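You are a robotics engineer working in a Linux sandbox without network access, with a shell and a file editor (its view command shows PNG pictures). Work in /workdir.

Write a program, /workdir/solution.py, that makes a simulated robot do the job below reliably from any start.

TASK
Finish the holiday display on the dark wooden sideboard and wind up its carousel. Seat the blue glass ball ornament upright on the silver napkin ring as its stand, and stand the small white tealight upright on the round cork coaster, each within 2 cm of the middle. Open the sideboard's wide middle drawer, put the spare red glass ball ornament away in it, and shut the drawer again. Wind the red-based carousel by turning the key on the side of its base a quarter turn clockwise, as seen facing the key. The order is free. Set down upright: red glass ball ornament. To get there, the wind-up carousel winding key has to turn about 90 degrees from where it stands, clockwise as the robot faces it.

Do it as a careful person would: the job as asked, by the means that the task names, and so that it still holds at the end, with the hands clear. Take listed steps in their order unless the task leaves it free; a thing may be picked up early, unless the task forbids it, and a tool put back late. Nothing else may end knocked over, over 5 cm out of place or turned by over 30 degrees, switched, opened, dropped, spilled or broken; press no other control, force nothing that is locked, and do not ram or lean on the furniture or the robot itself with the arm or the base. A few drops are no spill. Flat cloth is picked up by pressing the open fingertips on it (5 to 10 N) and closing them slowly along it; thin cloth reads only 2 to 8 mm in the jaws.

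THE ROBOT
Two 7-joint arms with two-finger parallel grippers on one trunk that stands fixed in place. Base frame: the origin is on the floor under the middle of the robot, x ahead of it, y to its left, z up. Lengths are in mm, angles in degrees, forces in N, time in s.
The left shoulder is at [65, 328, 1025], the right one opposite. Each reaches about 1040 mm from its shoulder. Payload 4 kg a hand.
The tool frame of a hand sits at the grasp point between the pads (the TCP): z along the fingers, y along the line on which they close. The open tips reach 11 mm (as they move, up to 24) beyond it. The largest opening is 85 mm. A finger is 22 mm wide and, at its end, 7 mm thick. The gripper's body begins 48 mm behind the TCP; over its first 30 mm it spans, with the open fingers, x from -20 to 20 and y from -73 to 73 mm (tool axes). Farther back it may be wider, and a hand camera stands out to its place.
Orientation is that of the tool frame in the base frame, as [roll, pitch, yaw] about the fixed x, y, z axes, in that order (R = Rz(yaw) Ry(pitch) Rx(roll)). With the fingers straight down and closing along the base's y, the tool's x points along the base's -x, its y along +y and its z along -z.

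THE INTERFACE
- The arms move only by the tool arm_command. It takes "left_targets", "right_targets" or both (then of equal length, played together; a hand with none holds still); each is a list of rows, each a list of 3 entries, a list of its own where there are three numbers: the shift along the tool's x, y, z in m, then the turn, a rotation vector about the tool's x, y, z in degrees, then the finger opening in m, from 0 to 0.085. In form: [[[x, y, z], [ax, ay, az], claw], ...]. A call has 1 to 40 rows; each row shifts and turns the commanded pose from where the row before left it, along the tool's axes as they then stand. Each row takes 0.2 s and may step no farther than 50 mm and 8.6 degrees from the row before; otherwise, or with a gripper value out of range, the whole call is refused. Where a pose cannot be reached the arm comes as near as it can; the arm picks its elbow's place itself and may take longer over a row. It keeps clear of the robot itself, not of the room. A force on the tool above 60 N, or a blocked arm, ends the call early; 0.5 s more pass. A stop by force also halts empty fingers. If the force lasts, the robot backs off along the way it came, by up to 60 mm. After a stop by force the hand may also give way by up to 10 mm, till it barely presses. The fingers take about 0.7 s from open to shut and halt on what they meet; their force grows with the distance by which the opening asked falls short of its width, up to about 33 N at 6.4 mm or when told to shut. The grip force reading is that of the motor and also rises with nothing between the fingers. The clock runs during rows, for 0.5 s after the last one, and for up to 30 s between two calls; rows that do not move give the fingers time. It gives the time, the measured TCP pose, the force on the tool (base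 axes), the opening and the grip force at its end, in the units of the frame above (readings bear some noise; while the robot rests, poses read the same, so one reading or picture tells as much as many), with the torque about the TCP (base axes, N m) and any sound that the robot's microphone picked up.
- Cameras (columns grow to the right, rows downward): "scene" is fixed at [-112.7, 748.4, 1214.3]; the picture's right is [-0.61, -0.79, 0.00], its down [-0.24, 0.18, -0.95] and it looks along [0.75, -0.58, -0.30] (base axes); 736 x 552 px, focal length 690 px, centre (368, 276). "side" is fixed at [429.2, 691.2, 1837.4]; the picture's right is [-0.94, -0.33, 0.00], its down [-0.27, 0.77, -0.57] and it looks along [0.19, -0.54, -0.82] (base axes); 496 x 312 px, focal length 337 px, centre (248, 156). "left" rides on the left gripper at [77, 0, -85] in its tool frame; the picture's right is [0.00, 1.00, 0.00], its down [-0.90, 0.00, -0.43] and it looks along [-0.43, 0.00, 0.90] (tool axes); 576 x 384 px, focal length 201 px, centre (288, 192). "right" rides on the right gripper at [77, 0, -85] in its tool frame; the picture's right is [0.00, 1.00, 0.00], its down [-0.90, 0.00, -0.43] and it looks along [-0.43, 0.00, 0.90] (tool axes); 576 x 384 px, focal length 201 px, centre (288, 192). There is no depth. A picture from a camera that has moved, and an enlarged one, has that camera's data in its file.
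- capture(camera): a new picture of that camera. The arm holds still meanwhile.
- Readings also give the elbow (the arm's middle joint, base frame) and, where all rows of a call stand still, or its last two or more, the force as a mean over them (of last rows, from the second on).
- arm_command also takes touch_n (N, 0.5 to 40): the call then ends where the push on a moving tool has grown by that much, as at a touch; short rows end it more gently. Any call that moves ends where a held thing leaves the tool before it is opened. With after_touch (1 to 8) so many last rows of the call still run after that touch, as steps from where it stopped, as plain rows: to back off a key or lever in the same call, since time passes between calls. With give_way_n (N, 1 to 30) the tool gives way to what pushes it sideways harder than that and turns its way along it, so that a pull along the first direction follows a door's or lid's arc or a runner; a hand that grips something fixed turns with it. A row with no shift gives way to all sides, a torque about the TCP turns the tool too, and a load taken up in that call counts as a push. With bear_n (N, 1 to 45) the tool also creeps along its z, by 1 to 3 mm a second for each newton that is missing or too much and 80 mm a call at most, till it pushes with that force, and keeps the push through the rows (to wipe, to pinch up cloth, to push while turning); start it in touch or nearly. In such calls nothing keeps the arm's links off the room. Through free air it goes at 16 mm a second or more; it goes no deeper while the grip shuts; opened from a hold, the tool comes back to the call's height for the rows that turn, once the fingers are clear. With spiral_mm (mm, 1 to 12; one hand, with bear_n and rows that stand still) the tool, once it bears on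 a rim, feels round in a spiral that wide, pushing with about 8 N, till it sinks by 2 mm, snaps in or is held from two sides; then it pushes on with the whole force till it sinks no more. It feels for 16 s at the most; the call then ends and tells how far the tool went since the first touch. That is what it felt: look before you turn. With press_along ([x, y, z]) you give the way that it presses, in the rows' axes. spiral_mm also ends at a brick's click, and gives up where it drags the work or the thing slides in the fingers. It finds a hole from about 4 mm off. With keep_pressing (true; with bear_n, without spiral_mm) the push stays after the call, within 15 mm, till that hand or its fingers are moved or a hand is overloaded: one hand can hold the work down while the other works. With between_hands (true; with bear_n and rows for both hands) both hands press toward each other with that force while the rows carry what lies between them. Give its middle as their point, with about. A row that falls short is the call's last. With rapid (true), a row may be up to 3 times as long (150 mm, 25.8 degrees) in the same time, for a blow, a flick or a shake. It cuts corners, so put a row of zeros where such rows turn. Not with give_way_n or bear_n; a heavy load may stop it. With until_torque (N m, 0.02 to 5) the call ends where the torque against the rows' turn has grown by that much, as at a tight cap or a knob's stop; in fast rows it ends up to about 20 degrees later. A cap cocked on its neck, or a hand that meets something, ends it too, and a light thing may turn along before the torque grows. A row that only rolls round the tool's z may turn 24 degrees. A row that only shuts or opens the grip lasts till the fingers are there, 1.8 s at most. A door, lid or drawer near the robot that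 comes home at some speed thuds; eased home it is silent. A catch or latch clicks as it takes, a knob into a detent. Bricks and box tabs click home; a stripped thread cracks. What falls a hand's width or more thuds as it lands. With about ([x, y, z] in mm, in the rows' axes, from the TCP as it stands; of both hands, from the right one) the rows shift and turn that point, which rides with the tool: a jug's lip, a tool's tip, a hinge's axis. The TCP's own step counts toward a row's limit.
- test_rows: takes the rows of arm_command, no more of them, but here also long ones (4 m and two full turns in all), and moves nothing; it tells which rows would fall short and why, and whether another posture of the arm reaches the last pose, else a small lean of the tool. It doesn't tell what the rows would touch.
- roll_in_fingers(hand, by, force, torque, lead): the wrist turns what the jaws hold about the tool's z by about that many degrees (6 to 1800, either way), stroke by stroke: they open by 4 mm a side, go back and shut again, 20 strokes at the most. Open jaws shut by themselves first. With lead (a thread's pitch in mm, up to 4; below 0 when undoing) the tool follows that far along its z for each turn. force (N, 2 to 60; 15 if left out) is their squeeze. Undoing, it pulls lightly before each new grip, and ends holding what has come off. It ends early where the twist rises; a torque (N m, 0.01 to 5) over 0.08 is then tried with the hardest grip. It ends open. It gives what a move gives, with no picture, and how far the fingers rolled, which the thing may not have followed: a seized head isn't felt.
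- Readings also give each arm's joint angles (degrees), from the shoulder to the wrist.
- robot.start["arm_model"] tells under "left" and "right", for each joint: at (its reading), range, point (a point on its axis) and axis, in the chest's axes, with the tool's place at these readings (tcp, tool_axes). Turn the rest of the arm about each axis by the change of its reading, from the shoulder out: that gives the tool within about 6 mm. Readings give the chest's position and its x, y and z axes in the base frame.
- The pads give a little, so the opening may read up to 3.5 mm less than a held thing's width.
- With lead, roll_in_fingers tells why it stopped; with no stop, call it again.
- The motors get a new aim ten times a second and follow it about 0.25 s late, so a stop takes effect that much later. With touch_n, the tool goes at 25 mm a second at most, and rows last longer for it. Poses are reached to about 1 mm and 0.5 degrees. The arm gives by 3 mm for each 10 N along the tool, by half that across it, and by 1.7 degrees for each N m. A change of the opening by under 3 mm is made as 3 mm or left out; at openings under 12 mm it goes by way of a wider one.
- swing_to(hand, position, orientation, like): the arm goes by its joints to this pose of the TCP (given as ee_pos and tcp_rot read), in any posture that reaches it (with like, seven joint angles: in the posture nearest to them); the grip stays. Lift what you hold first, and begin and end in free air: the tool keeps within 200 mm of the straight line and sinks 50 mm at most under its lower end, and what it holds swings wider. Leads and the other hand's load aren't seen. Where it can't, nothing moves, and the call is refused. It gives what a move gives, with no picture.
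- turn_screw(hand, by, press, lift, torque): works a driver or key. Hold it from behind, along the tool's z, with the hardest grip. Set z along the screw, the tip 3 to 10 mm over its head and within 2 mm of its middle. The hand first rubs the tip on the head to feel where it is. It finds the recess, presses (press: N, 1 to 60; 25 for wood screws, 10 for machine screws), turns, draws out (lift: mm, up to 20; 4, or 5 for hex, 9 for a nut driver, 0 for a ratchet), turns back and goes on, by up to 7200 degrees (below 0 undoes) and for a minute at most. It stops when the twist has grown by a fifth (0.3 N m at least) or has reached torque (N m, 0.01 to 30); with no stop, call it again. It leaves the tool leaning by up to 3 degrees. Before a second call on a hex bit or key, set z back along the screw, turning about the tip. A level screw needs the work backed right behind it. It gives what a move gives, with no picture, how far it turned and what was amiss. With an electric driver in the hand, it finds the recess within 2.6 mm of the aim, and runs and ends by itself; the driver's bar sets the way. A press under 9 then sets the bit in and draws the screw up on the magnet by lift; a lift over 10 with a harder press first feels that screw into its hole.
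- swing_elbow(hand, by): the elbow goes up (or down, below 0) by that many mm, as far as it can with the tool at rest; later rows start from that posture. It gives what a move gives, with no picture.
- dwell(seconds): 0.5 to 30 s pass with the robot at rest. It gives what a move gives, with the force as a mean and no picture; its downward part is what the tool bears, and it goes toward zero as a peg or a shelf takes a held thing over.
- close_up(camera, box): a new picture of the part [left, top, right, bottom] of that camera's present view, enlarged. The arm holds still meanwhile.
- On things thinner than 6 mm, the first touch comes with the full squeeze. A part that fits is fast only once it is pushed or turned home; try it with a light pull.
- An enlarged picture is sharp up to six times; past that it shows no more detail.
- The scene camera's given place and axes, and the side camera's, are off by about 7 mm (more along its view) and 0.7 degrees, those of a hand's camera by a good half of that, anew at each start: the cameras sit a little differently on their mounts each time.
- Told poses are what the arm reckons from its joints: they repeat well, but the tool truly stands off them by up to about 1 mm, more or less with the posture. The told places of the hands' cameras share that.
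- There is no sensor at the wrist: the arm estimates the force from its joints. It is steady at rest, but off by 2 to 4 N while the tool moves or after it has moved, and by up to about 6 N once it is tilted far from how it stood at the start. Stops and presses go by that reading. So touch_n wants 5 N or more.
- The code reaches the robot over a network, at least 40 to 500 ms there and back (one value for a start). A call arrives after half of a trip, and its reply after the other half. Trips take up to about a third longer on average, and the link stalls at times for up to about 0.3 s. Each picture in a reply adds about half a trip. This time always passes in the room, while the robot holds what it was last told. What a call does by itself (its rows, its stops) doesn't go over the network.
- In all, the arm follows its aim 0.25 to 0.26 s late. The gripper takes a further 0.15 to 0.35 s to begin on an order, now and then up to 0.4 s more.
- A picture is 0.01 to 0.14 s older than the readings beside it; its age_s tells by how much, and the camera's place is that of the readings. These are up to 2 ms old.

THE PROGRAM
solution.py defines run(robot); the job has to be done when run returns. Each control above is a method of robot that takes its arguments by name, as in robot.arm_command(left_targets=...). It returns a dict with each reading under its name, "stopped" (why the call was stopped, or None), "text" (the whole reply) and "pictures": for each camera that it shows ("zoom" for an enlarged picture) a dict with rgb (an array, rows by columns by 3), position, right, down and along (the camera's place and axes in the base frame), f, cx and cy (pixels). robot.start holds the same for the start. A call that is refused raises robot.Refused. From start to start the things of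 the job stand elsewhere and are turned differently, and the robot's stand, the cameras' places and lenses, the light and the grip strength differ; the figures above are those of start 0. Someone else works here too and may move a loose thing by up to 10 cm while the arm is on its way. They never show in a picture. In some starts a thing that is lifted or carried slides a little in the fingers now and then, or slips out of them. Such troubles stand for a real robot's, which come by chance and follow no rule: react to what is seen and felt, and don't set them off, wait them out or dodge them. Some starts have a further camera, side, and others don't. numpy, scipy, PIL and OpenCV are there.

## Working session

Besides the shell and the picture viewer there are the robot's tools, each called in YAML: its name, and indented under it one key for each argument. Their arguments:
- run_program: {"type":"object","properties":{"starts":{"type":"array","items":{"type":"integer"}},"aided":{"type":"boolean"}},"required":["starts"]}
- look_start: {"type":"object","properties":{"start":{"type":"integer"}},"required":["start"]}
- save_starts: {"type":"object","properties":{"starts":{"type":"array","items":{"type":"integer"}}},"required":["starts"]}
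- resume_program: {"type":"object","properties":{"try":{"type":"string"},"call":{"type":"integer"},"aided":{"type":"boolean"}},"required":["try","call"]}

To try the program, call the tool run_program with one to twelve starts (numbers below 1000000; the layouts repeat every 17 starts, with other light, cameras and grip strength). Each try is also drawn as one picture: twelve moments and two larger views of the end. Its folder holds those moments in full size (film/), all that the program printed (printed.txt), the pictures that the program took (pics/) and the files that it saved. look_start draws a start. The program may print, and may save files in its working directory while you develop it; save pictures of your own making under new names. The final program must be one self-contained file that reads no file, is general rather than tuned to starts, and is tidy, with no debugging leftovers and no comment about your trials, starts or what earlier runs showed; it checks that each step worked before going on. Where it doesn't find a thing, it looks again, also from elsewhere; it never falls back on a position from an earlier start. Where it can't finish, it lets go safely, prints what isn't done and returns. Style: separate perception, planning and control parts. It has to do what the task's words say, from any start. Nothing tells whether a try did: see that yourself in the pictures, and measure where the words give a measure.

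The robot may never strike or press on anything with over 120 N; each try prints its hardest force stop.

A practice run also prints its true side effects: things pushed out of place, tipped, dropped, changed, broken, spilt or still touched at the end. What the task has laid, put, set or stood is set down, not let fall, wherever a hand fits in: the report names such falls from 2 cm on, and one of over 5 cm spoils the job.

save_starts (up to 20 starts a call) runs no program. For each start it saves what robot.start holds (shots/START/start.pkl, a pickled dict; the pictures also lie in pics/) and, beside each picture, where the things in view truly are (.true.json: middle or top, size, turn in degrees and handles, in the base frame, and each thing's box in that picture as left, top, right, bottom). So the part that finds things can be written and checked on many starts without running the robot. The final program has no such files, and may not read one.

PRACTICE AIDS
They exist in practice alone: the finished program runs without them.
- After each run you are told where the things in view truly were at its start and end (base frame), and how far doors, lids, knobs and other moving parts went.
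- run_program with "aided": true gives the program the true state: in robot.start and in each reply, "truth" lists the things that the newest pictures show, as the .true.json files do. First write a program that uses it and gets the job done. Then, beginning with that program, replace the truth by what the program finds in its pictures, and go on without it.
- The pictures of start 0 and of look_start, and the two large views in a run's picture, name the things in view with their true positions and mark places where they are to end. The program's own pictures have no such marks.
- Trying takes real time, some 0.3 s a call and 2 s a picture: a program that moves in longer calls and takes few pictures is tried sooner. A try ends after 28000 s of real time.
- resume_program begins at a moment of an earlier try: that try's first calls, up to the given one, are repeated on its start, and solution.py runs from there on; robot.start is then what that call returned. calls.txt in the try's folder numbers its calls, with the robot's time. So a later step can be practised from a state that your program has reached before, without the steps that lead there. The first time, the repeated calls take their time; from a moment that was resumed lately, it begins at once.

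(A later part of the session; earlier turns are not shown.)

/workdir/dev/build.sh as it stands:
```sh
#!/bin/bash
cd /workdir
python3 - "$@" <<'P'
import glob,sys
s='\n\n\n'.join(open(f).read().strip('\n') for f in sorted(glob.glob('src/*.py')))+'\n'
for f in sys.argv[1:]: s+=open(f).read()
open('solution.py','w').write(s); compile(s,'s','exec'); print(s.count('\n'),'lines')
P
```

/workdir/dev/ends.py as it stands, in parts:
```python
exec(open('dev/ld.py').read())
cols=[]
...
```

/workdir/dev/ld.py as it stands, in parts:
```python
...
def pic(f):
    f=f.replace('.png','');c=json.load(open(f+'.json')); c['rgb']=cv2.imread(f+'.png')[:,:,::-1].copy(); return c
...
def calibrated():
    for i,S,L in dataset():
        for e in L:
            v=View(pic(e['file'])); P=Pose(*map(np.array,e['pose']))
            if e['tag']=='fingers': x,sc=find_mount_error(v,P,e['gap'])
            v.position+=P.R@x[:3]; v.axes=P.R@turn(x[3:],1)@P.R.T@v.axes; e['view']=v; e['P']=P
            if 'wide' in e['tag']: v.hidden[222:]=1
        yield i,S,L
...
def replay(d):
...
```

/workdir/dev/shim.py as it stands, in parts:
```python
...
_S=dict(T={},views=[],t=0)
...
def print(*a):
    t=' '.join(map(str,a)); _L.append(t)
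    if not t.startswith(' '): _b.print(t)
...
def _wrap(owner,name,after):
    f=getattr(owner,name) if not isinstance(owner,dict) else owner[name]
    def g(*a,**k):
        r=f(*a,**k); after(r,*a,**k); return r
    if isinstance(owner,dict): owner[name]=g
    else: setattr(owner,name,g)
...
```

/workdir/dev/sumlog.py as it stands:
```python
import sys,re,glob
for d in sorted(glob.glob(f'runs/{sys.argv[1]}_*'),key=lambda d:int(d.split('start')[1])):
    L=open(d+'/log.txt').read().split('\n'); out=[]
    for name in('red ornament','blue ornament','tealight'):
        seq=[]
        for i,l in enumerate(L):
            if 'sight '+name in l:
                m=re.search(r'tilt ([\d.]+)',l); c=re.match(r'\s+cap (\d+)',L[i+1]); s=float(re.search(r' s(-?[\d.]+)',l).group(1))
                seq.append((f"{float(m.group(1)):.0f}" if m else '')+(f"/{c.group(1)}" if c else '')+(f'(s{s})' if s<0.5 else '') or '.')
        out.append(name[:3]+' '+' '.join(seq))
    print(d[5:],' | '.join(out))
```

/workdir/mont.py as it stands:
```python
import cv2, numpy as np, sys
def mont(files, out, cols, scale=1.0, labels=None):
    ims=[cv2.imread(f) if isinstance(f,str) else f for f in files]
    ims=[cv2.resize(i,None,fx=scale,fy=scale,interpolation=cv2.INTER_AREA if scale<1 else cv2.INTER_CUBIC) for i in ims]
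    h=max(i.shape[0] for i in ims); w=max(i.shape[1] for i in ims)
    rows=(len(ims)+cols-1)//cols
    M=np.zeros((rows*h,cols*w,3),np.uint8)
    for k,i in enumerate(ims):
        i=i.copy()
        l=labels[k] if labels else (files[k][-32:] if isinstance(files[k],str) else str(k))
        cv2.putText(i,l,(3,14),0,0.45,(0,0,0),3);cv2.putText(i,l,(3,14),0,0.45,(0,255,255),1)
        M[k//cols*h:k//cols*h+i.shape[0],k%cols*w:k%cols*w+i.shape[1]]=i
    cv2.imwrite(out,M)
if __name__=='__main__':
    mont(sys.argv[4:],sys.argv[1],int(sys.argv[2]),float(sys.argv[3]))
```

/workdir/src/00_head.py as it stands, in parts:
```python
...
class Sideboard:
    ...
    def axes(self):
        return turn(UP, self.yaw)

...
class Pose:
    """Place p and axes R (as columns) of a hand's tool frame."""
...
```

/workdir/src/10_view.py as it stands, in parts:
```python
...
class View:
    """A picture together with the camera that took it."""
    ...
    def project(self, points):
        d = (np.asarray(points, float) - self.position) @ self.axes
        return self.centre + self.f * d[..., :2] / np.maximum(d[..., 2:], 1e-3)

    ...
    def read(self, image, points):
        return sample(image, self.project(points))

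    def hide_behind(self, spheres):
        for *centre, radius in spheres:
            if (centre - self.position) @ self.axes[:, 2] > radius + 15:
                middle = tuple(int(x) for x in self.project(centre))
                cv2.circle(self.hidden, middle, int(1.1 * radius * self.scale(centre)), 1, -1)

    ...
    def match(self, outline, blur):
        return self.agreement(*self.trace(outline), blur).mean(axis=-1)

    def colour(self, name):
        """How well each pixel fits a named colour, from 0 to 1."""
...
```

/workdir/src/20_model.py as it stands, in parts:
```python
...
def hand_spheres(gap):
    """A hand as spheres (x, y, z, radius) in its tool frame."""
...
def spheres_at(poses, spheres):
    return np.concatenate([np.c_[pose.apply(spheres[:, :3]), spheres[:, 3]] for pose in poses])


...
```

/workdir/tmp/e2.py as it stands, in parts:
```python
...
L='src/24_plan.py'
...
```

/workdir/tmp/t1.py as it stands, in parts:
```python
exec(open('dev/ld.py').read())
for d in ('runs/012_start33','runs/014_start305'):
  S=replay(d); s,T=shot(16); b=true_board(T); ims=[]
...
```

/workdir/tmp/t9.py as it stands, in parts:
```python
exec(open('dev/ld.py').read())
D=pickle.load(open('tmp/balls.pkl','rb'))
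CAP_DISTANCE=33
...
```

View /workdir/tmp/a.png

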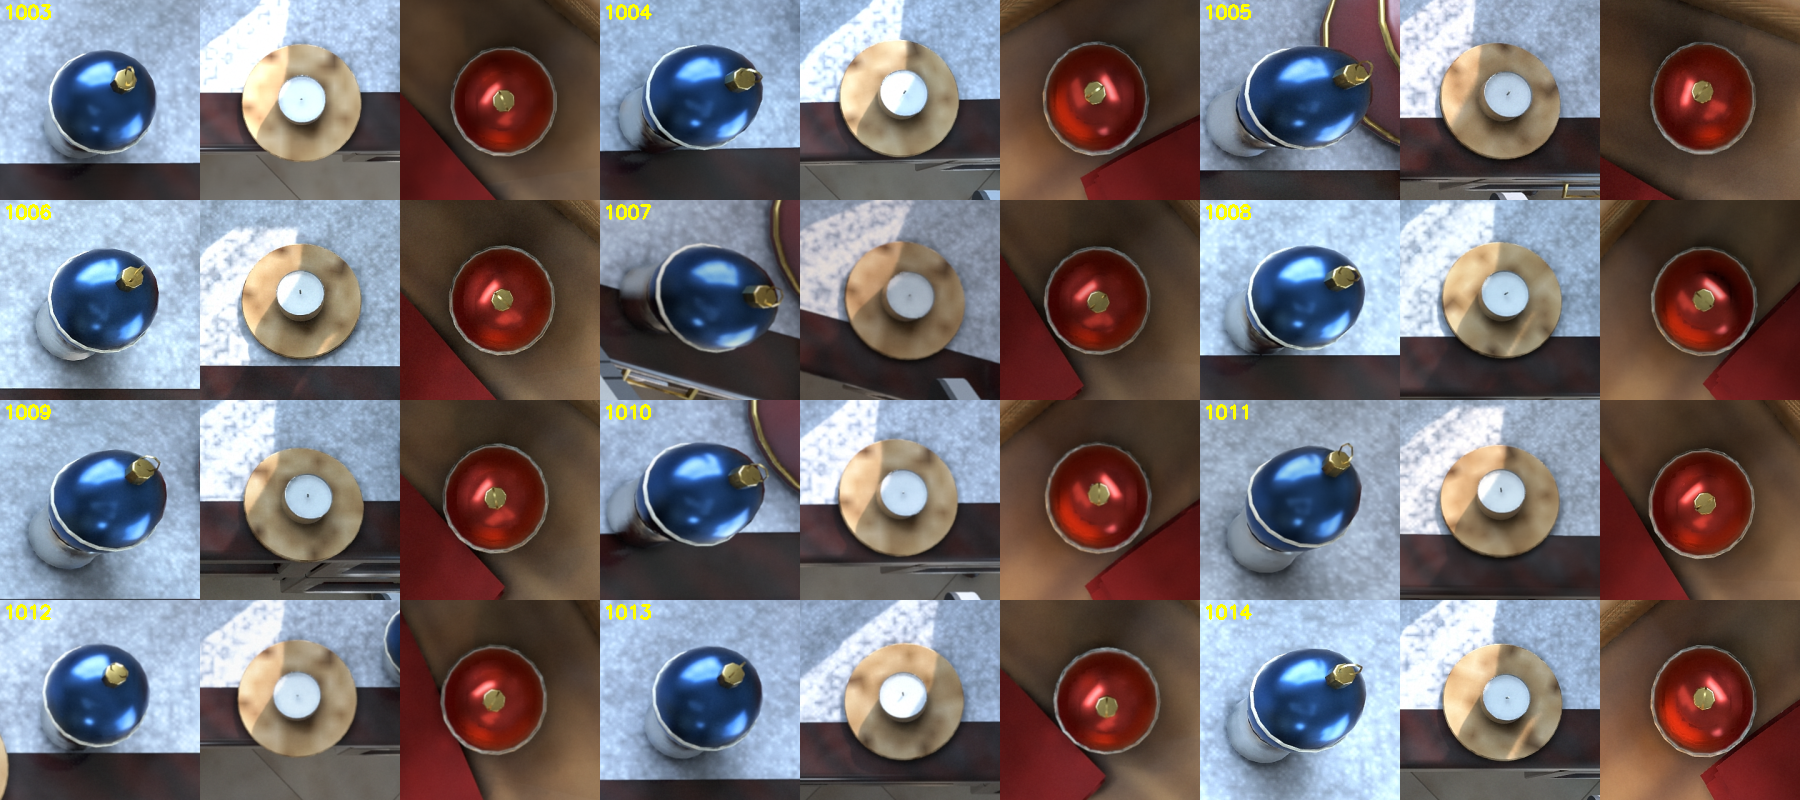

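run_program:
  starts: [1015,1016,1017,1018,1019,52301,77412,130977,264518,390046,581133,902755]

```text
start 1015: the program ran to its end; ended at 290 s after 174 calls; force stops 0; side effects: none; picture: runs/018_start1015/film.png
truly, at the start (base frame, mm): lowboy middle drawer middle [852.0, 275.0, 749.0], slid to 0.0 (shut 0.0, open 320.0); blue glass ornament middle [856.0, -35.0, 892.0], turned -159.0 degrees; sterling napkin ring middle [759.0, -56.0, 874.0], turned 61.0 degrees; tealight middle [837.0, 115.0, 868.0], turned 100.0 degrees; coaster middle [738.0, 90.0, 863.0], turned 180.0 degrees; red glass ornament middle [851.0, 235.0, 892.0], turned -45.0 degrees; wind-up carousel winding key middle [718.0, -233.0, 892.0], turned to 0.1 degrees (shut 0.0, open 360.0); wind-up carousel platform middle [820.0, -220.0, 997.0], turned to -0.0 degrees (shut 0.0, open 360.0)
truly, at the end (base frame, mm): lowboy middle drawer middle [852.0, 275.0, 749.0], slid to 0.0 (shut 0.0, open 320.0); blue glass ornament middle [759.0, -55.0, 915.0], turned -169.0 degrees; sterling napkin ring middle [759.0, -55.0, 874.0], turned 61.0 degrees; tealight middle [738.0, 90.0, 874.0], turned 90.0 degrees; coaster middle [738.0, 89.0, 863.0], turned 180.0 degrees; red glass ornament middle [850.0, 137.0, 755.0], turned -65.0 degrees; wind-up carousel winding key middle [718.0, -219.0, 879.0], turned to 88.9 degrees (shut 0.0, open 360.0)
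truly, parts that move: lowboy middle drawer slides from 0 (shut) to 320 (open) mm: 0 at the start, 0 to 239.9 on the way, 0 at the end; wind-up carousel winding key turns from 0 (shut) to 360 (open) degrees: 0.1 at the start, 0.1 to 88.9 on the way, 88.9 at the end; wind-up carousel platform turns from 0 (shut) to 360 (open) degrees: -0 at the start, -0 to 224.3 on the way, 224.3 at the end; lowboy upper right drawer slides from 0 (shut) to 320 (open) mm: 0 at the start, 0 to 0 on the way, 0 at the end; lowboy lower right drawer slides from 0 (shut) to 320 (open) mm: 0 at the start, 0 to 0 on the way, 0 at the end
The job is done.

start 1016: the program ran to its end; ended at 435 s after 205 calls; force stops 0; side effects: none; picture: runs/018_start1016/film.png
truly, at the start (base frame, mm): lowboy middle drawer middle [802.0, 325.0, 749.0], slid to 0.0 (shut 0.0, open 320.0); blue glass ornament middle [853.0, 246.0, 892.0], turned 115.0 degrees; sterling napkin ring middle [859.0, 40.0, 874.0], turned -171.0 degrees; tealight middle [694.0, 237.0, 868.0], turned 51.0 degrees; coaster middle [730.0, 128.0, 863.0], turned -20.0 degrees; red glass ornament middle [808.0, 345.0, 892.0], turned 20.0 degrees; wind-up carousel winding key middle [668.0, -183.0, 892.0], turned to 0.1 degrees (shut 0.0, open 360.0); wind-up carousel platform middle [770.0, -170.0, 997.0], turned to -0.0 degrees (shut 0.0, open 360.0); wind-up carousel middle [770.0, -170.0, 887.0], turned -90.0 degrees
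truly, at the end (base frame, mm): lowboy middle drawer middle [802.0, 325.0, 749.0], slid to 0.0 (shut 0.0, open 320.0); blue glass ornament middle [860.0, 39.0, 915.0], turned 105.0 degrees; sterling napkin ring middle [860.0, 39.0, 874.0], turned -171.0 degrees; tealight middle [730.0, 128.0, 874.0], turned 41.0 degrees; coaster middle [730.0, 128.0, 863.0], turned -20.0 degrees; red glass ornament middle [809.0, 194.0, 755.0], turned 9.0 degrees; wind-up carousel winding key middle [668.0, -169.0, 879.0], turned to 90.5 degrees (shut 0.0, open 360.0)
truly, parts that move: lowboy middle drawer slides from 0 (shut) to 320 (open) mm: 0 at the start, 0 to 236.5 on the way, 0 at the end; wind-up carousel winding key turns from 0 (shut) to 360 (open) degrees: 0.1 at the start, 0.1 to 90.5 on the way, 90.5 at the end; wind-up carousel platform turns from 0 (shut) to 360 (open) degrees: -0 at the start, -0 to 231.1 on the way, 231.1 at the end; lowboy upper right drawer slides from 0 (shut) to 320 (open) mm: 0 at the start, 0 to 0 on the way, 0 at the end; lowboy lower right drawer slides from 0 (shut) to 320 (open) mm: 0 at the start, 0 to 0 on the way, 0 at the end
While trying to put the red ornament into the drawer: the red ornament is no longer where it was seen.
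The job is done.

start 1017: the program ran to its end; ended at 301 s after 180 calls; force stops 0; side effects: none; picture: runs/018_start1017/film.png
truly, at the start (base frame, mm): lowboy middle drawer middle [802.0, 325.0, 749.0], slid to 0.0 (shut 0.0, open 320.0); blue glass ornament middle [838.0, 110.0, 892.0], turned 64.0 degrees; sterling napkin ring middle [847.0, 19.0, 874.0], turned 100.0 degrees; tealight middle [682.0, 211.0, 868.0], turned -42.0 degrees; coaster middle [720.0, 87.0, 863.0], turned 67.0 degrees; red glass ornament middle [790.0, 329.0, 892.0], turned -2.0 degrees; wind-up carousel winding key middle [668.0, -183.0, 892.0], turned to 0.1 degrees (shut 0.0, open 360.0); wind-up carousel platform middle [770.0, -170.0, 997.0], turned to -0.0 degrees (shut 0.0, open 360.0)
truly, at the end (base frame, mm): lowboy middle drawer middle [802.0, 325.0, 749.0], slid to 0.0 (shut 0.0, open 320.0); blue glass ornament middle [846.0, 19.0, 915.0], turned 74.0 degrees; sterling napkin ring middle [846.0, 19.0, 874.0], turned 100.0 degrees; tealight middle [721.0, 88.0, 874.0], turned -62.0 degrees; coaster middle [720.0, 87.0, 863.0], turned 67.0 degrees; red glass ornament middle [815.0, 466.0, 755.0], turned 8.0 degrees; wind-up carousel winding key middle [668.0, -170.0, 879.0], turned to 88.7 degrees (shut 0.0, open 360.0)
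truly, parts that move: lowboy middle drawer slides from 0 (shut) to 320 (open) mm: 0 at the start, 0 to 241.3 on the way, 0 at the end; wind-up carousel winding key turns from 0 (shut) to 360 (open) degrees: 0.1 at the start, 0.1 to 88.7 on the way, 88.7 at the end; wind-up carousel platform turns from 0 (shut) to 360 (open) degrees: -0 at the start, -0 to 212.3 on the way, 212.3 at the end; lowboy upper right drawer slides from 0 (shut) to 320 (open) mm: 0 at the start, 0 to 0 on the way, 0 at the end; lowboy lower right drawer slides from 0 (shut) to 320 (open) mm: 0 at the start, 0 to 0 on the way, 0 at the end; lowboy upper left drawer slides from 0 (shut) to 320 (open) mm: 0 at the start, 0 to 0 on the way, 0 at the end
The job is done.

start 1018: the program ran to its end; ended at 370 s after 207 calls; force stops 0; side effects: none; picture: runs/018_start1018/film.png
truly, at the start (base frame, mm): lowboy middle drawer middle [852.0, 275.0, 749.0], slid to 0.0 (shut 0.0, open 320.0); blue glass ornament middle [914.0, -5.0, 892.0], turned -111.0 degrees; sterling napkin ring middle [770.0, -74.0, 874.0], turned 180.0 degrees; tealight middle [817.0, 209.0, 868.0], turned 168.0 degrees; coaster middle [745.0, 57.0, 863.0], turned 117.0 degrees; red glass ornament middle [897.0, 165.0, 892.0], turned 69.0 degrees; wind-up carousel winding key middle [718.0, -233.0, 892.0], turned to 0.1 degrees (shut 0.0, open 360.0)
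truly, at the end (base frame, mm): lowboy middle drawer middle [852.0, 275.0, 749.0], slid to 0.0 (shut 0.0, open 320.0); blue glass ornament middle [772.0, -74.0, 915.0], turned -111.0 degrees; sterling napkin ring middle [772.0, -74.0, 874.0], turned -180.0 degrees; tealight middle [744.0, 57.0, 874.0], turned 169.0 degrees; coaster middle [745.0, 57.0, 863.0], turned 117.0 degrees; red glass ornament middle [865.0, 143.0, 755.0], turned 97.0 degrees; wind-up carousel winding key middle [718.0, -216.0, 879.0], turned to 83.8 degrees (shut 0.0, open 360.0)
truly, parts that move: lowboy middle drawer slides from 0 (shut) to 320 (open) mm: 0 at the start, 0 to 239.1 on the way, 0 at the end; wind-up carousel winding key turns from 0 (shut) to 360 (open) degrees: 0.1 at the start, 0.1 to 83.8 on the way, 83.8 at the end; lowboy upper right drawer slides from 0 (shut) to 320 (open) mm: 0 at the start, 0 to 0 on the way, 0 at the end; wind-up carousel platform turns from 0 (shut) to 360 (open) degrees: -0 at the start, -0 to 220.8 on the way, 220.8 at the end; lowboy lower right drawer slides from 0 (shut) to 320 (open) mm: 0 at the start, 0 to 0 on the way, 0 at the end
While trying to put the red ornament into the drawer: the red ornament is no longer where it was seen.
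The job is done.

start 1019: the program ran to its end; ended at 393 s after 177 calls; force stops 0; side effects: none; picture: runs/018_start1019/film.png
truly, at the start (base frame, mm): lowboy middle drawer middle [852.0, 275.0, 749.0], slid to 0.0 (shut 0.0, open 320.0); blue glass ornament middle [858.0, 7.0, 892.0], turned 128.0 degrees; sterling napkin ring middle [734.0, -29.0, 874.0], turned -119.0 degrees; tealight middle [763.0, 289.0, 868.0], turned 160.0 degrees; coaster middle [748.0, 145.0, 863.0], turned 80.0 degrees; red glass ornament middle [896.0, 178.0, 892.0], turned 45.0 degrees; wind-up carousel winding key middle [718.0, -233.0, 892.0], turned to 0.1 degrees (shut 0.0, open 360.0); wind-up carousel platform middle [820.0, -220.0, 997.0], turned to -0.0 degrees (shut 0.0, open 360.0)
truly, at the end (base frame, mm): lowboy middle drawer middle [852.0, 275.0, 749.0], slid to 0.1 (shut 0.0, open 320.0); blue glass ornament middle [734.0, -28.0, 915.0], turned 148.0 degrees; sterling napkin ring middle [734.0, -28.0, 874.0], turned -119.0 degrees; tealight middle [748.0, 144.0, 874.0], turned 160.0 degrees; coaster middle [748.0, 145.0, 863.0], turned 80.0 degrees; red glass ornament middle [867.0, 143.0, 755.0], turned 16.0 degrees; wind-up carousel winding key middle [718.0, -217.0, 879.0], turned to 87.1 degrees (shut 0.0, open 360.0)
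truly, parts that move: lowboy middle drawer slides from 0 (shut) to 320 (open) mm: 0 at the start, 0 to 240.2 on the way, 0.1 at the end; wind-up carousel winding key turns from 0 (shut) to 360 (open) degrees: 0.1 at the start, 0.1 to 87.1 on the way, 87.1 at the end; wind-up carousel platform turns from 0 (shut) to 360 (open) degrees: -0 at the start, -0 to 212.8 on the way, 212.8 at the end; lowboy upper right drawer slides from 0 (shut) to 320 (open) mm: 0 at the start, 0 to 0 on the way, 0 at the end; lowboy lower right drawer slides from 0 (shut) to 320 (open) mm: 0 at the start, 0 to 0 on the way, 0 at the end
The job is done.

start 52301: the program ran to its end; ended at 1068 s after 534 calls; force stops 0; side effects: none; picture: runs/018_start52301/film.png
truly, at the start (base frame, mm): lowboy middle drawer middle [867.0, -337.0, 749.0], slid to 0.0 (shut 0.0, open 320.0); blue glass ornament middle [692.0, -515.0, 892.0], turned -174.0 degrees; sterling napkin ring middle [607.0, -474.0, 874.0], turned -69.0 degrees; tealight middle [870.0, -255.0, 868.0], turned -160.0 degrees; coaster middle [651.0, -382.0, 863.0], turned 135.0 degrees; red glass ornament middle [822.0, -313.0, 892.0], turned 153.0 degrees; wind-up carousel winding key middle [414.0, -602.0, 892.0], turned to 0.1 degrees (shut 0.0, open 360.0); wind-up carousel platform middle [495.0, -665.0, 997.0], turned to -0.0 degrees (shut 0.0, open 360.0); wind-up carousel middle [495.0, -665.0, 887.0], turned -135.0 degrees
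truly, at the end (base frame, mm): lowboy middle drawer middle [867.0, -337.0, 749.0], slid to 0.0 (shut 0.0, open 320.0); blue glass ornament middle [609.0, -473.0, 915.0], turned 118.0 degrees; sterling napkin ring middle [609.0, -472.0, 874.0], turned -69.0 degrees; tealight middle [651.0, -381.0, 874.0], turned 150.0 degrees; coaster middle [651.0, -382.0, 863.0], turned 135.0 degrees; red glass ornament middle [969.0, -238.0, 755.0], turned 143.0 degrees; wind-up carousel winding key middle [425.0, -591.0, 879.0], turned to 85.0 degrees (shut 0.0, open 360.0); wind-up carousel platform middle [496.0, -664.0, 997.0], turned to 217.9 degrees (shut 0.0, open 360.0)
truly, parts that move: lowboy middle drawer slides from 0 (shut) to 320 (open) mm: 0 at the start, 0 to 239.5 on the way, 0 at the end; wind-up carousel winding key turns from 0 (shut) to 360 (open) degrees: 0.1 at the start, 0.1 to 85 on the way, 85 at the end; wind-up carousel platform turns from 0 (shut) to 360 (open) degrees: -0 at the start, -0 to 217.9 on the way, 217.9 at the end; lowboy upper right drawer slides from 0 (shut) to 320 (open) mm: 0 at the start, 0 to 0 on the way, 0 at the end; lowboy lower right drawer slides from 0 (shut) to 320 (open) mm: 0 at the start, 0 to 0 on the way, 0 at the end; lowboy upper left drawer slides from 0 (shut) to 320 (open) mm: 0 at the start, 0 to 0 on the way, 0 at the end
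While trying to seat the blue ornament on the ring: the blue ornament is no longer where it was seen.
While trying to seat the blue ornament on the ring: the blue ornament is not seen where it was set down.
While trying to seat the blue ornament on the ring: the blue ornament does not stand upright where it should.
While trying to seat the blue ornament on the ring: the blue ornament is not seen where it was set down.
The job is done.

start 77412: the program ran to its end; ended at 316 s after 174 calls; force stops 0; side effects: none; picture: runs/018_start77412/film.png
truly, at the start (base frame, mm): lowboy middle drawer middle [902.0, 275.0, 749.0], slid to 0.0 (shut 0.0, open 320.0); blue glass ornament middle [979.0, 231.0, 892.0], turned 79.0 degrees; sterling napkin ring middle [844.0, -8.0, 874.0], turned -26.0 degrees; tealight middle [963.0, 72.0, 868.0], turned -147.0 degrees; coaster middle [796.0, 123.0, 863.0], turned 71.0 degrees; red glass ornament middle [900.0, 248.0, 892.0], turned 179.0 degrees; wind-up carousel winding key middle [768.0, -233.0, 892.0], turned to 0.1 degrees (shut 0.0, open 360.0)
truly, at the end (base frame, mm): lowboy middle drawer middle [902.0, 275.0, 749.0], slid to 0.0 (shut 0.0, open 320.0); blue glass ornament middle [979.0, 231.0, 892.0], turned 79.0 degrees; sterling napkin ring middle [844.0, -8.0, 874.0], turned -26.0 degrees; tealight middle [795.0, 123.0, 874.0], turned -147.0 degrees; coaster middle [796.0, 123.0, 863.0], turned 71.0 degrees; red glass ornament middle [902.0, 133.0, 755.0], turned 150.0 degrees; wind-up carousel winding key middle [768.0, -218.0, 879.0], turned to 88.9 degrees (shut 0.0, open 360.0)
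truly, parts that move: lowboy middle drawer slides from 0 (shut) to 320 (open) mm: 0 at the start, 0 to 238.6 on the way, 0 at the end; wind-up carousel winding key turns from 0 (shut) to 360 (open) degrees: 0.1 at the start, 0.1 to 88.9 on the way, 88.9 at the end; lowboy upper right drawer slides from 0 (shut) to 320 (open) mm: 0 at the start, 0 to 0 on the way, 0 at the end; wind-up carousel platform turns from 0 (shut) to 360 (open) degrees: -0 at the start, -0 to 196.1 on the way, 196.1 at the end; lowboy lower right drawer slides from 0 (shut) to 320 (open) mm: 0 at the start, 0 to 0 on the way, 0 at the end
While trying to seat the blue ornament on the ring: no hand can get there.
While trying to seat the blue ornament on the ring: no hand can get there.
While trying to seat the blue ornament on the ring: no hand can get there.
While trying to seat the blue ornament on the ring: no hand can get there.
While trying to seat the blue ornament on the ring: no hand can get there.
While trying to seat the blue ornament on the ring: no hand can get there.
While trying to seat the blue ornament on the ring: no hand can get there.
While trying to seat the blue ornament on the ring: no hand can get there.
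Not done: seat the blue ornament on the ring.

start 130977: the program ran to its end; ended at 318 s after 177 calls; force stops 0; side effects: none; picture: runs/018_start130977/film.png
truly, at the start (base frame, mm): lowboy middle drawer middle [867.0, -337.0, 749.0], slid to 0.0 (shut 0.0, open 320.0); blue glass ornament middle [692.0, -515.0, 892.0], turned -174.0 degrees; sterling napkin ring middle [607.0, -474.0, 874.0], turned -69.0 degrees; tealight middle [870.0, -255.0, 868.0], turned -160.0 degrees; coaster middle [651.0, -382.0, 863.0], turned 135.0 degrees; red glass ornament middle [822.0, -313.0, 892.0], turned 153.0 degrees; wind-up carousel winding key middle [414.0, -602.0, 892.0], turned to 0.1 degrees (shut 0.0, open 360.0); wind-up carousel platform middle [495.0, -665.0, 997.0], turned to -0.0 degrees (shut 0.0, open 360.0); wind-up carousel middle [495.0, -665.0, 887.0], turned -135.0 degrees; village fir tree middle [904.0, -177.0, 905.0], turned 135.0 degrees
truly, at the end (base frame, mm): lowboy middle drawer middle [867.0, -337.0, 749.0], slid to 0.0 (shut 0.0, open 320.0); blue glass ornament middle [607.0, -474.0, 915.0], turned -174.0 degrees; sterling napkin ring middle [607.0, -475.0, 874.0], turned -69.0 degrees; tealight middle [651.0, -382.0, 874.0], turned -180.0 degrees; coaster middle [651.0, -382.0, 863.0], turned 135.0 degrees; red glass ornament middle [970.0, -239.0, 755.0], turned 142.0 degrees; wind-up carousel winding key middle [424.0, -592.0, 879.0], turned to 90.8 degrees (shut 0.0, open 360.0); wind-up carousel platform middle [495.0, -665.0, 997.0], turned to 246.4 degrees (shut 0.0, open 360.0)
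truly, parts that move: lowboy middle drawer slides from 0 (shut) to 320 (open) mm: 0 at the start, 0 to 240.8 on the way, 0 at the end; wind-up carousel winding key turns from 0 (shut) to 360 (open) degrees: 0.1 at the start, 0.1 to 90.8 on the way, 90.8 at the end; wind-up carousel platform turns from 0 (shut) to 360 (open) degrees: -0 at the start, -0 to 246.4 on the way, 246.4 at the end; lowboy upper right drawer slides from 0 (shut) to 320 (open) mm: 0 at the start, 0 to 0 on the way, 0 at the end; lowboy lower right drawer slides from 0 (shut) to 320 (open) mm: 0 at the start, 0 to 0 on the way, 0 at the end; lowboy upper left drawer slides from 0 (shut) to 320 (open) mm: 0 at the start, 0 to 0 on the way, 0 at the end
The job is done.

start 264518: the program ran to its end; ended at 334 s after 179 calls; force stops 0; side effects: none; picture: runs/018_start264518/film.png
truly, at the start (base frame, mm): lowboy middle drawer middle [852.0, 275.0, 749.0], slid to 0.0 (shut 0.0, open 320.0); blue glass ornament middle [914.0, -5.0, 892.0], turned -111.0 degrees; sterling napkin ring middle [770.0, -74.0, 874.0], turned -180.0 degrees; tealight middle [817.0, 209.0, 868.0], turned 168.0 degrees; coaster middle [745.0, 57.0, 863.0], turned 117.0 degrees; red glass ornament middle [897.0, 165.0, 892.0], turned 69.0 degrees; wind-up carousel winding key middle [718.0, -233.0, 892.0], turned to 0.1 degrees (shut 0.0, open 360.0)
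truly, at the end (base frame, mm): lowboy middle drawer middle [852.0, 275.0, 749.0], slid to 0.0 (shut 0.0, open 320.0); blue glass ornament middle [773.0, -74.0, 915.0], turned -110.0 degrees; sterling napkin ring middle [773.0, -74.0, 874.0], turned 180.0 degrees; tealight middle [744.0, 56.0, 874.0], turned 168.0 degrees; coaster middle [745.0, 57.0, 863.0], turned 117.0 degrees; red glass ornament middle [861.0, 145.0, 755.0], turned 38.0 degrees; wind-up carousel winding key middle [718.0, -217.0, 879.0], turned to 87.7 degrees (shut 0.0, open 360.0)
truly, parts that move: lowboy middle drawer slides from 0 (shut) to 320 (open) mm: 0 at the start, 0 to 238.6 on the way, 0 at the end; wind-up carousel winding key turns from 0 (shut) to 360 (open) degrees: 0.1 at the start, 0.1 to 87.7 on the way, 87.7 at the end; lowboy upper right drawer slides from 0 (shut) to 320 (open) mm: 0 at the start, 0 to 0 on the way, 0 at the end; wind-up carousel platform turns from 0 (shut) to 360 (open) degrees: -0 at the start, -0 to 229.1 on the way, 229.1 at the end; lowboy lower right drawer slides from 0 (shut) to 320 (open) mm: 0 at the start, 0 to 0 on the way, 0 at the end
The job is done.

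start 390046: the program ran to its end; ended at 306 s after 179 calls; force stops 0; side effects: none; picture: runs/018_start390046/film.png
truly, at the start (base frame, mm): lowboy middle drawer middle [852.0, 275.0, 749.0], slid to 0.0 (shut 0.0, open 320.0); blue glass ornament middle [914.0, -5.0, 892.0], turned -111.0 degrees; sterling napkin ring middle [770.0, -74.0, 874.0], turned 180.0 degrees; tealight middle [817.0, 209.0, 868.0], turned 168.0 degrees; coaster middle [745.0, 57.0, 863.0], turned 117.0 degrees; red glass ornament middle [897.0, 165.0, 892.0], turned 69.0 degrees; wind-up carousel winding key middle [718.0, -233.0, 892.0], turned to 0.1 degrees (shut 0.0, open 360.0); wind-up carousel platform middle [820.0, -220.0, 997.0], turned to -0.0 degrees (shut 0.0, open 360.0)
truly, at the end (base frame, mm): lowboy middle drawer middle [852.0, 275.0, 749.0], slid to 0.0 (shut 0.0, open 320.0); blue glass ornament middle [772.0, -75.0, 915.0], turned -111.0 degrees; sterling napkin ring middle [772.0, -75.0, 874.0], turned 180.0 degrees; tealight middle [745.0, 56.0, 874.0], turned 168.0 degrees; coaster middle [745.0, 57.0, 863.0], turned 117.0 degrees; red glass ornament middle [861.0, 143.0, 755.0], turned 40.0 degrees; wind-up carousel winding key middle [718.0, -217.0, 879.0], turned to 88.2 degrees (shut 0.0, open 360.0)
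truly, parts that move: lowboy middle drawer slides from 0 (shut) to 320 (open) mm: 0 at the start, 0 to 239.1 on the way, 0 at the end; wind-up carousel winding key turns from 0 (shut) to 360 (open) degrees: 0.1 at the start, 0.1 to 88.2 on the way, 88.2 at the end; wind-up carousel platform turns from 0 (shut) to 360 (open) degrees: -0 at the start, -0 to 236.7 on the way, 236.7 at the end; lowboy upper right drawer slides from 0 (shut) to 320 (open) mm: 0 at the start, 0 to 0 on the way, 0 at the end; lowboy lower right drawer slides from 0 (shut) to 320 (open) mm: 0 at the start, 0 to 0 on the way, 0 at the end
The job is done.

start 581133: the program ran to its end; ended at 304 s after 177 calls; force stops 0; side effects: none; picture: runs/018_start581133/film.png
truly, at the start (base frame, mm): lowboy middle drawer middle [852.0, 275.0, 749.0], slid to 0.0 (shut 0.0, open 320.0); blue glass ornament middle [919.0, 55.0, 892.0], turned 33.0 degrees; sterling napkin ring middle [762.0, -9.0, 874.0], turned 103.0 degrees; tealight middle [751.0, 420.0, 868.0], turned -107.0 degrees; coaster middle [771.0, 104.0, 863.0], turned -45.0 degrees; red glass ornament middle [856.0, 329.0, 892.0], turned 88.0 degrees; wind-up carousel winding key middle [718.0, -233.0, 892.0], turned to 0.1 degrees (shut 0.0, open 360.0); wind-up carousel platform middle [820.0, -220.0, 997.0], turned to -0.0 degrees (shut 0.0, open 360.0)
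truly, at the end (base frame, mm): lowboy middle drawer middle [852.0, 275.0, 749.0], slid to 0.0 (shut 0.0, open 320.0); blue glass ornament middle [764.0, -9.0, 915.0], turned 33.0 degrees; sterling napkin ring middle [764.0, -9.0, 874.0], turned 103.0 degrees; tealight middle [772.0, 105.0, 874.0], turned -108.0 degrees; coaster middle [771.0, 104.0, 863.0], turned -45.0 degrees; red glass ornament middle [854.0, 416.0, 755.0], turned 98.0 degrees; wind-up carousel winding key middle [718.0, -217.0, 879.0], turned to 91.5 degrees (shut 0.0, open 360.0)
truly, parts that move: lowboy middle drawer slides from 0 (shut) to 320 (open) mm: 0 at the start, 0 to 239.5 on the way, 0 at the end; wind-up carousel winding key turns from 0 (shut) to 360 (open) degrees: 0.1 at the start, 0.1 to 91.5 on the way, 91.5 at the end; wind-up carousel platform turns from 0 (shut) to 360 (open) degrees: -0 at the start, -0 to 223.6 on the way, 223.6 at the end; lowboy upper right drawer slides from 0 (shut) to 320 (open) mm: 0 at the start, 0 to 0 on the way, 0 at the end; lowboy lower right drawer slides from 0 (shut) to 320 (open) mm: 0 at the start, 0 to 0 on the way, 0 at the end; lowboy upper left drawer slides from 0 (shut) to 320 (open) mm: 0 at the start, 0 to 0 on the way, 0 at the end; lowboy lower left drawer slides from 0 (shut) to 320 (open) mm: 0 at the start, 0 to 0 on the way, 0 at the end
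The job is done.

start 902755: the program ran to its end; ended at 318 s after 175 calls; force stops 0; side effects: none; picture: runs/018_start902755/film.png
truly, at the start (base frame, mm): lowboy middle drawer middle [802.0, 275.0, 749.0], slid to 0.0 (shut 0.0, open 320.0); blue glass ornament middle [779.0, -72.0, 892.0], turned 167.0 degrees; sterling napkin ring middle [690.0, -81.0, 874.0], turned 178.0 degrees; tealight middle [782.0, 176.0, 868.0], turned 158.0 degrees; coaster middle [720.0, 52.0, 863.0], turned 180.0 degrees; red glass ornament middle [869.0, 34.0, 892.0], turned -66.0 degrees; wind-up carousel winding key middle [668.0, -233.0, 892.0], turned to 0.1 degrees (shut 0.0, open 360.0); wind-up carousel platform middle [770.0, -220.0, 997.0], turned to -0.0 degrees (shut 0.0, open 360.0); wind-up carousel middle [770.0, -220.0, 887.0], turned -90.0 degrees
truly, at the end (base frame, mm): lowboy middle drawer middle [802.0, 275.0, 749.0], slid to 0.0 (shut 0.0, open 320.0); blue glass ornament middle [691.0, -81.0, 915.0], turned 178.0 degrees; sterling napkin ring middle [691.0, -81.0, 874.0], turned 178.0 degrees; tealight middle [721.0, 52.0, 874.0], turned 146.0 degrees; coaster middle [720.0, 52.0, 863.0], turned 180.0 degrees; red glass ornament middle [804.0, 133.0, 755.0], turned -96.0 degrees; wind-up carousel winding key middle [668.0, -219.0, 879.0], turned to 87.5 degrees (shut 0.0, open 360.0)
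truly, parts that move: lowboy middle drawer slides from 0 (shut) to 320 (open) mm: 0 at the start, 0 to 242.1 on the way, 0 at the end; wind-up carousel winding key turns from 0 (shut) to 360 (open) degrees: 0.1 at the start, 0.1 to 87.5 on the way, 87.5 at the end; wind-up carousel platform turns from 0 (shut) to 360 (open) degrees: -0 at the start, -0 to 218.1 on the way, 218.1 at the end; lowboy upper right drawer slides from 0 (shut) to 320 (open) mm: 0 at the start, 0 to 0 on the way, 0 at the end; lowboy lower right drawer slides from 0 (shut) to 320 (open) mm: 0 at the start, 0 to 0 on the way, 0 at the end
The job is done.
```

```bash
cd /workdir && cat >> dev/shim.py <<'E'
import copy as _cp
def _keep(r,P,*a,**k):
    s=P.scene; _S.setdefault('plans',[]).append(dict(t=_S['t'],n=len(r),board=(s.board.origin,s.board.yaw),places={k.name:v for k,v in s.places.items()},axes={k.name:v for k,v in s.axes.items()},carousel=s.carousel,clutter=s.clutter,opening=s.opening,joints={h:x.joints for h,x in P.arms.items()},kind=a[0].name))
for _n in('transfers','rightings'): _wrap(Planner,_n,_keep)
E
dev/build.sh dev/shim.py
```

```text
1733 lines
```

run_program:
  starts: [77412,52301]
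  aided: true

```text
start 77412: the program ran to its end; ended at 347 s after 176 calls; force stops 0; side effects: none; picture: runs/019_start77412/film.png
truly, at the start (base frame, mm): lowboy middle drawer middle [902.0, 275.0, 749.0], slid to 0.0 (shut 0.0, open 320.0); blue glass ornament middle [979.0, 231.0, 892.0], turned 79.0 degrees; sterling napkin ring middle [844.0, -8.0, 874.0], turned -26.0 degrees; tealight middle [963.0, 72.0, 868.0], turned -147.0 degrees; coaster middle [796.0, 123.0, 863.0], turned 71.0 degrees; red glass ornament middle [900.0, 248.0, 892.0], turned 179.0 degrees; wind-up carousel winding key middle [768.0, -233.0, 892.0], turned to 0.1 degrees (shut 0.0, open 360.0)
truly, at the end (base frame, mm): lowboy middle drawer middle [902.0, 275.0, 749.0], slid to 0.0 (shut 0.0, open 320.0); blue glass ornament middle [845.0, -8.0, 915.0], turned 79.0 degrees; sterling napkin ring middle [845.0, -8.0, 874.0], turned -26.0 degrees; tealight middle [794.0, 123.0, 874.0], turned -147.0 degrees; coaster middle [796.0, 123.0, 863.0], turned 71.0 degrees; red glass ornament middle [912.0, 143.0, 755.0], turned 149.0 degrees; wind-up carousel winding key middle [768.0, -219.0, 879.0], turned to 85.5 degrees (shut 0.0, open 360.0)
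truly, parts that move: lowboy middle drawer slides from 0 (shut) to 320 (open) mm: 0 at the start, 0 to 239.8 on the way, 0 at the end; wind-up carousel winding key turns from 0 (shut) to 360 (open) degrees: 0.1 at the start, 0.1 to 85.5 on the way, 85.5 at the end; lowboy upper right drawer slides from 0 (shut) to 320 (open) mm: 0 at the start, 0 to 0 on the way, 0 at the end; wind-up carousel platform turns from 0 (shut) to 360 (open) degrees: -0 at the start, -0 to 211.9 on the way, 211.9 at the end; lowboy lower right drawer slides from 0 (shut) to 320 (open) mm: 0 at the start, 0 to 0 on the way, 0 at the end
The job is done.

start 52301: the program ran to its end; ended at 996 s after 528 calls; force stops 0; side effects: none; picture: runs/019_start52301/film.png
truly, at the start (base frame, mm): lowboy middle drawer middle [867.0, -337.0, 749.0], slid to 0.0 (shut 0.0, open 320.0); blue glass ornament middle [692.0, -515.0, 892.0], turned -174.0 degrees; sterling napkin ring middle [607.0, -474.0, 874.0], turned -69.0 degrees; tealight middle [870.0, -255.0, 868.0], turned -160.0 degrees; coaster middle [651.0, -382.0, 863.0], turned 135.0 degrees; red glass ornament middle [822.0, -313.0, 892.0], turned 153.0 degrees; wind-up carousel winding key middle [414.0, -602.0, 892.0], turned to 0.1 degrees (shut 0.0, open 360.0); wind-up carousel platform middle [495.0, -665.0, 997.0], turned to -0.0 degrees (shut 0.0, open 360.0); wind-up carousel middle [495.0, -665.0, 887.0], turned -135.0 degrees
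truly, at the end (base frame, mm): lowboy middle drawer middle [867.0, -337.0, 749.0], slid to 0.0 (shut 0.0, open 320.0); blue glass ornament middle [611.0, -474.0, 915.0], turned -143.0 degrees; sterling napkin ring middle [610.0, -474.0, 874.0], turned -68.0 degrees; tealight middle [651.0, -381.0, 874.0], turned 150.0 degrees; coaster middle [651.0, -382.0, 863.0], turned 135.0 degrees; red glass ornament middle [972.0, -243.0, 755.0], turned -174.0 degrees; wind-up carousel winding key middle [423.0, -593.0, 879.0], turned to 82.2 degrees (shut 0.0, open 360.0); wind-up carousel platform middle [495.0, -664.0, 997.0], turned to 215.8 degrees (shut 0.0, open 360.0)
truly, parts that move: lowboy middle drawer slides from 0 (shut) to 320 (open) mm: 0 at the start, 0 to 241.8 on the way, 0 at the end; wind-up carousel winding key turns from 0 (shut) to 360 (open) degrees: 0.1 at the start, 0.1 to 82.2 on the way, 82.2 at the end; wind-up carousel platform turns from 0 (shut) to 360 (open) degrees: -0 at the start, -0 to 215.8 on the way, 215.8 at the end; lowboy upper right drawer slides from 0 (shut) to 320 (open) mm: 0 at the start, 0 to 0 on the way, 0 at the end; lowboy lower right drawer slides from 0 (shut) to 320 (open) mm: 0 at the start, 0 to 0 on the way, 0 at the end; lowboy upper left drawer slides from 0 (shut) to 320 (open) mm: 0 at the start, 0 to 0 on the way, 0 at the end
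While trying to put the red ornament into the drawer: the red ornament is no longer where it was seen.
While trying to seat the blue ornament on the ring: the blue ornament is not seen where it was set down.
While trying to seat the blue ornament on the ring: the blue ornament does not stand upright where it should.
The job is done.
```

```bash
cd /workdir && grep -h "PLAN trans\|clutter\|mount" runs/019_start77412/log.txt | cut -c1-150; echo; grep -h "PLAN trans\|PLAN right\|mount\|While\|board" runs/019_start52301/log.txt | cut -c1-150; python3 dev/sumlog.py 019 | fold -w 200; grep " key " runs/019_*/log.txt | cut -c26-120
```

```text
   mount [-2.7 -4.9  3.1  0.3 -0.2  0.3] s0.74
   mount [-6.3 -0.3 10.8  0.3 -0.1 -0. ] s0.78
   clutter 3271
 PLAN transfers [('l', 4.4), ('l', 4.5), ('l', 4.5), ('l', 4.7)] [ 63.3 -11.2 -76.6] [ 49.2 -41.3 -76.6]
 PLAN transfers [('l', 5.7), ('l', 5.7), ('l', 5.9), ('l', 6.1)] [ 80.7 -14.2 -57.4] [ 80.7 -14.2 -57.4]
 PLAN transfers [('l', 2.5), ('l', 2.8), ('l', 2.8), ('l', 2.9)] [ 81.9   0.  -57.4] [ 81.9   0.  -57.4]

   board [ 760. -208.    0.] -46.0 s1.47
   mount [-2.4 -0.6  1.9 -0.3  0.1  0. ] s0.74
   mount [-5.3 -2.4  0.6  0.   0.   0. ] s0.83
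 PLAN transfers [('r', 4.1), ('r', 4.3), ('r', 4.4), ('r', 4.6)] [ 55.7  13.9 -81.9] [ 57.2   4.  -81.9]
While trying to put the red ornament into the drawer: the red ornament is no longer where it was seen.
 PLAN transfers [('r', 1.7), ('r', 1.7), ('r', 1.7), ('r', 1.8)] [ 57.8 -28.2 -76.6] [ 64.1   4.5 -76.6]
 PLAN transfers [('r', 3.7), ('r', 3.9), ('r', 4.0), ('r', 4.0)] [ 63.5  42.8 -64.3] [ 73.6 -21.1 -64.3]
 PLAN rightings [('r', 23.9), ('r', 23.9), ('r', 23.9), ('r', 24.1)] [  9.9  -7.2 -99.3] [ 76.  -55.2 -34.2]
 PLAN rightings [('r', 13.6), ('r', 13.7), ('r', 13.7), ('r', 13.7)] [ 29.  -21.1 -93.4] [ 67.1 -48.7 -55.9]
 PLAN rightings [('r', 13.4), ('r', 13.4), ('r', 13.4), ('r', 13.7)] [ 57.6 -59.6 -55.9] [ 29.  -21.1 -93.4]
 PLAN rightings [('r', 7.3), ('r', 7.5), ('r', 7.5), ('r', 7.6)] [ 67.1 -48.7 -55.9] [ 29.  -21.1 -93.4]
While trying to seat the blue ornament on the ring: the blue ornament is not seen where it was set down.
 PLAN rightings [('r', 7.3), ('r', 7.4), ('r', 7.4), ('r', 7.5)] [ 61.9 -64.1 -45.4] [ 38.  -27.6 -88.3]
 PLAN rightings [('r', 1.7), ('r', 1.9), ('r', 2.2), ('r', 2.8)] [ 49.8 -73.9 -45.4] [ 32.6 -33.8 -88.3]
 PLAN transfers [('r', 0.8), ('r', 0.8), ('r', 0.8), ('r', 0.8)] [ 44.7 -46.2 -76.6] [ 44.7 -46.2 -76.6]
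 PLAN rightings [('r', 24.8), ('r', 24.8), ('r', 24.8), ('r', 24.8)] [   0.   -0. -100.] [ 52.5 -77.9 -34.2]
 PLAN rightings [('r', 14.8), ('r', 15.1), ('r', 15.3), ('r', 15.4)] [ 20.  -29.7 -93.4] [ 46.4 -68.7 -55.9]
 PLAN rightings [('r', 15.0), ('r', 15.3), ('r', 15.6), ('r', 16.0)] [ 46.4 -68.7 -55.9] [ 20.  -29.7 -93.4]
 PLAN rightings [('r', 8.6), ('r', 9.0), ('r', 9.4), ('r', 10.3)] [ 46.4 -68.7 -55.9] [ 20.  -29.7 -93.4]
 PLAN transfers [('r', 1.0), ('r', 1.0), ('r', 1.0), ('r', 1.0)] [ 35.9 -53.3 -76.6] [ 35.9 -53.3 -76.6]
While trying to seat the blue ornament on the ring: the blue ornament does not stand upright where it should.
 PLAN rightings [('r', 5.3), ('r', 5.4), ('r', 5.4), ('r', 5.5)] [ 65.3 -67.6 -34.2] [ 26.3 -38.9 -88.3]
 PLAN transfers [('r', 1.2), ('r', 1.2), ('r', 1.2), ('r', 1.2)] [ 35.9 -53.3 -76.6] [ 35.9 -53.3 -76.6]
019_start52301 red 0/2 0(s0.18) 0(s0.18) 0(s0.15) 0/1 0(s0.02) 0(s0.18) 0(s0.15) 0(s0.2) 0(s0.07) 0/1 0/5 0/5 0/5 0/5 1/3 0/1 | blu 0/177 0/4 0/175 0/175 0/177 0/2 0/3 0/2 0/3 62/50 73/108 73/72 73/71
 73/71 73/71 108/106 111/109 111/108 111/108 111/109 111/71 76/74 73/73 73/72 73/72 73/73 73/73 39/19(s0.48) 73(s0.28) 73(s0.19) 73/72 73/72 73/71 73/72 73/109 38/37 38/36 38/36 38/39 38/32 38/36 4/4 
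0/1 0/2 0/3 0/2 0/3 1/6 5/3 5/179 5/178 5/5 5/5 5/5 5/9 67/64 73/107 73/108 73/73 73/72 73/71 108/106 111/109 111/108 111/109 111/109 111/109 76/74 73/73 73/72 73/72 73/71 73/73 38/38 38/143 38/33 38/
33 38/33 38/32 38/30 41/40 41/40 41/40 41/41 41/41 41/42 7/9 0/2 0/152 0/4 0/4 0/6 1/6 4/4 | tea 0 0(s0.48) 0 0 0 0 0 0 1 0 0 0 0 0 0
019_start77412 red 0/1 0(s0.13) 0(s0.16) 0(s0.11) 0/2 0/2 0/1 0/2 0/2 0/1 0/2 | blu 0/3 0/1 0/1 0/2 0/1 0/1 0/1 0/2 0/1 1/2 1/1 1/1 | tea 0 0 0 0 0 0 0 1 0 0 0 0
xt:   #25 key [ 444.8 -615.1  892. ] a-1.7 s0.52 ([445.0, -615.0, 892.0], 0.1)
xt:   #26 key [ 445.8 -613.7  892. ] a67.1 s0.41 ([445.0, -615.0, 892.0], 69.9)
xt:   #27 key [ 446.1 -612.   892. ] a99.5 s0.27 ([447.0, -614.0, 892.0], 82.2)
xt:   #28 key [ 446.5 -613.8  892. ] a80.7 s0.61 ([447.0, -614.0, 892.0], 82.2)
xt:   #13 key [ 797.1 -218.9  892. ] a-3.7 s0.55 ([800.0, -220.0, 892.0], 0.1)
xt:   #14 key [ 799.5 -218.5  892. ] a72.3 s0.58 ([800.0, -220.0, 892.0], 73.5)
xt:   #15 key [ 799.3 -217.2  892. ] a86.3 s0.59 ([800.0, -219.0, 892.0], 85.5)
xt:   #16 key [ 798.  -217.1  892. ] a86.3 s0.62 ([800.0, -219.0, 892.0], 85.5)
```

```bash
cd /workdir && cat > dev/mk_balls.py <<'E'
exec(open('dev/ld.py').read())
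import re
D=[]
for d in sorted(glob.glob('runs/0[12]*_*')):
    if not os.path.exists(d+'/log.txt') or d<'runs/012': continue
    S=replay(d); L=open(d+'/log.txt').read().split('\n')
    for l,m in zip(L,L[1:]):
        g=re.match(r'   #(\d+) sight (red|blue) ornament \[([^]]*)\] s([\d.]+) err\[([^]]*)\] tilt (\d+)',l)
        if g and m.startswith('     cap') and np.abs(np.array(g[5].split(),float)).max()<9:
            e=S['views'][int(g[1])-1]
            D.append(dict(run=d[5:],n=e['n'],file=e['file'],position=e['position'],axes=e['axes'],pose=e['pose'],gap=e['realgap'],kind=g[2],place=np.array(g[3].split(),float),tilt=int(g[6]),seen=int(m.split()[1])))
pickle.dump(D,open('tmp/balls.pkl','wb')); print(len(D))
E
python3 dev/mk_balls.py; cat > dev/balls.py <<'E'
exec(open('dev/ld.py').read())
D=pickle.load(open('tmp/balls.pkl','rb'))
def vw(e):
    v=View(pic(e['file'])); v.position,v.axes=e['position'],e['axes']; v.hide_behind(spheres_at([Pose(*e['pose'])],hand_spheres(e['gap']))); return v
def sheet(E,extra=lambda v:v.colour('gilt'),cols=4):
    ims=[]
    for e in E:
        v=vw(e); c=v.project(e['place']); f=lambda im:cv2.resize(cv2.getRectSubPix(im,(260,260),tuple(c)),(190,190),interpolation=cv2.INTER_AREA)
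        im=np.hstack([f(v.rgb[:,:,::-1].copy()),f(np.dstack([np.clip(extra(v),0,1)*255]*3).astype(np.uint8))]); cv2.putText(im,f"{e['run'][9:]}#{e['n']} {e['tilt']}/{e['seen']}",(192,14),0,.45,(0,255,255),1); ims.append(im)
    while len(ims)%cols: ims.append(ims[0]*0)
    cv2.imwrite('tmp/a.png',np.vstack([np.hstack(ims[i:i+cols]) for i in range(0,len(ims),cols)]))
E
cat > tmp/t4.py <<'E'
exec(open('dev/balls.py').read())
B=[e for e in D if abs(e['tilt']-e['seen'])>12]; print(len(B),sum(e['tilt']>15 for e in D)); sheet(B[-24:])
E
python3 tmp/t4.py
```

```text
1531
32 309
```

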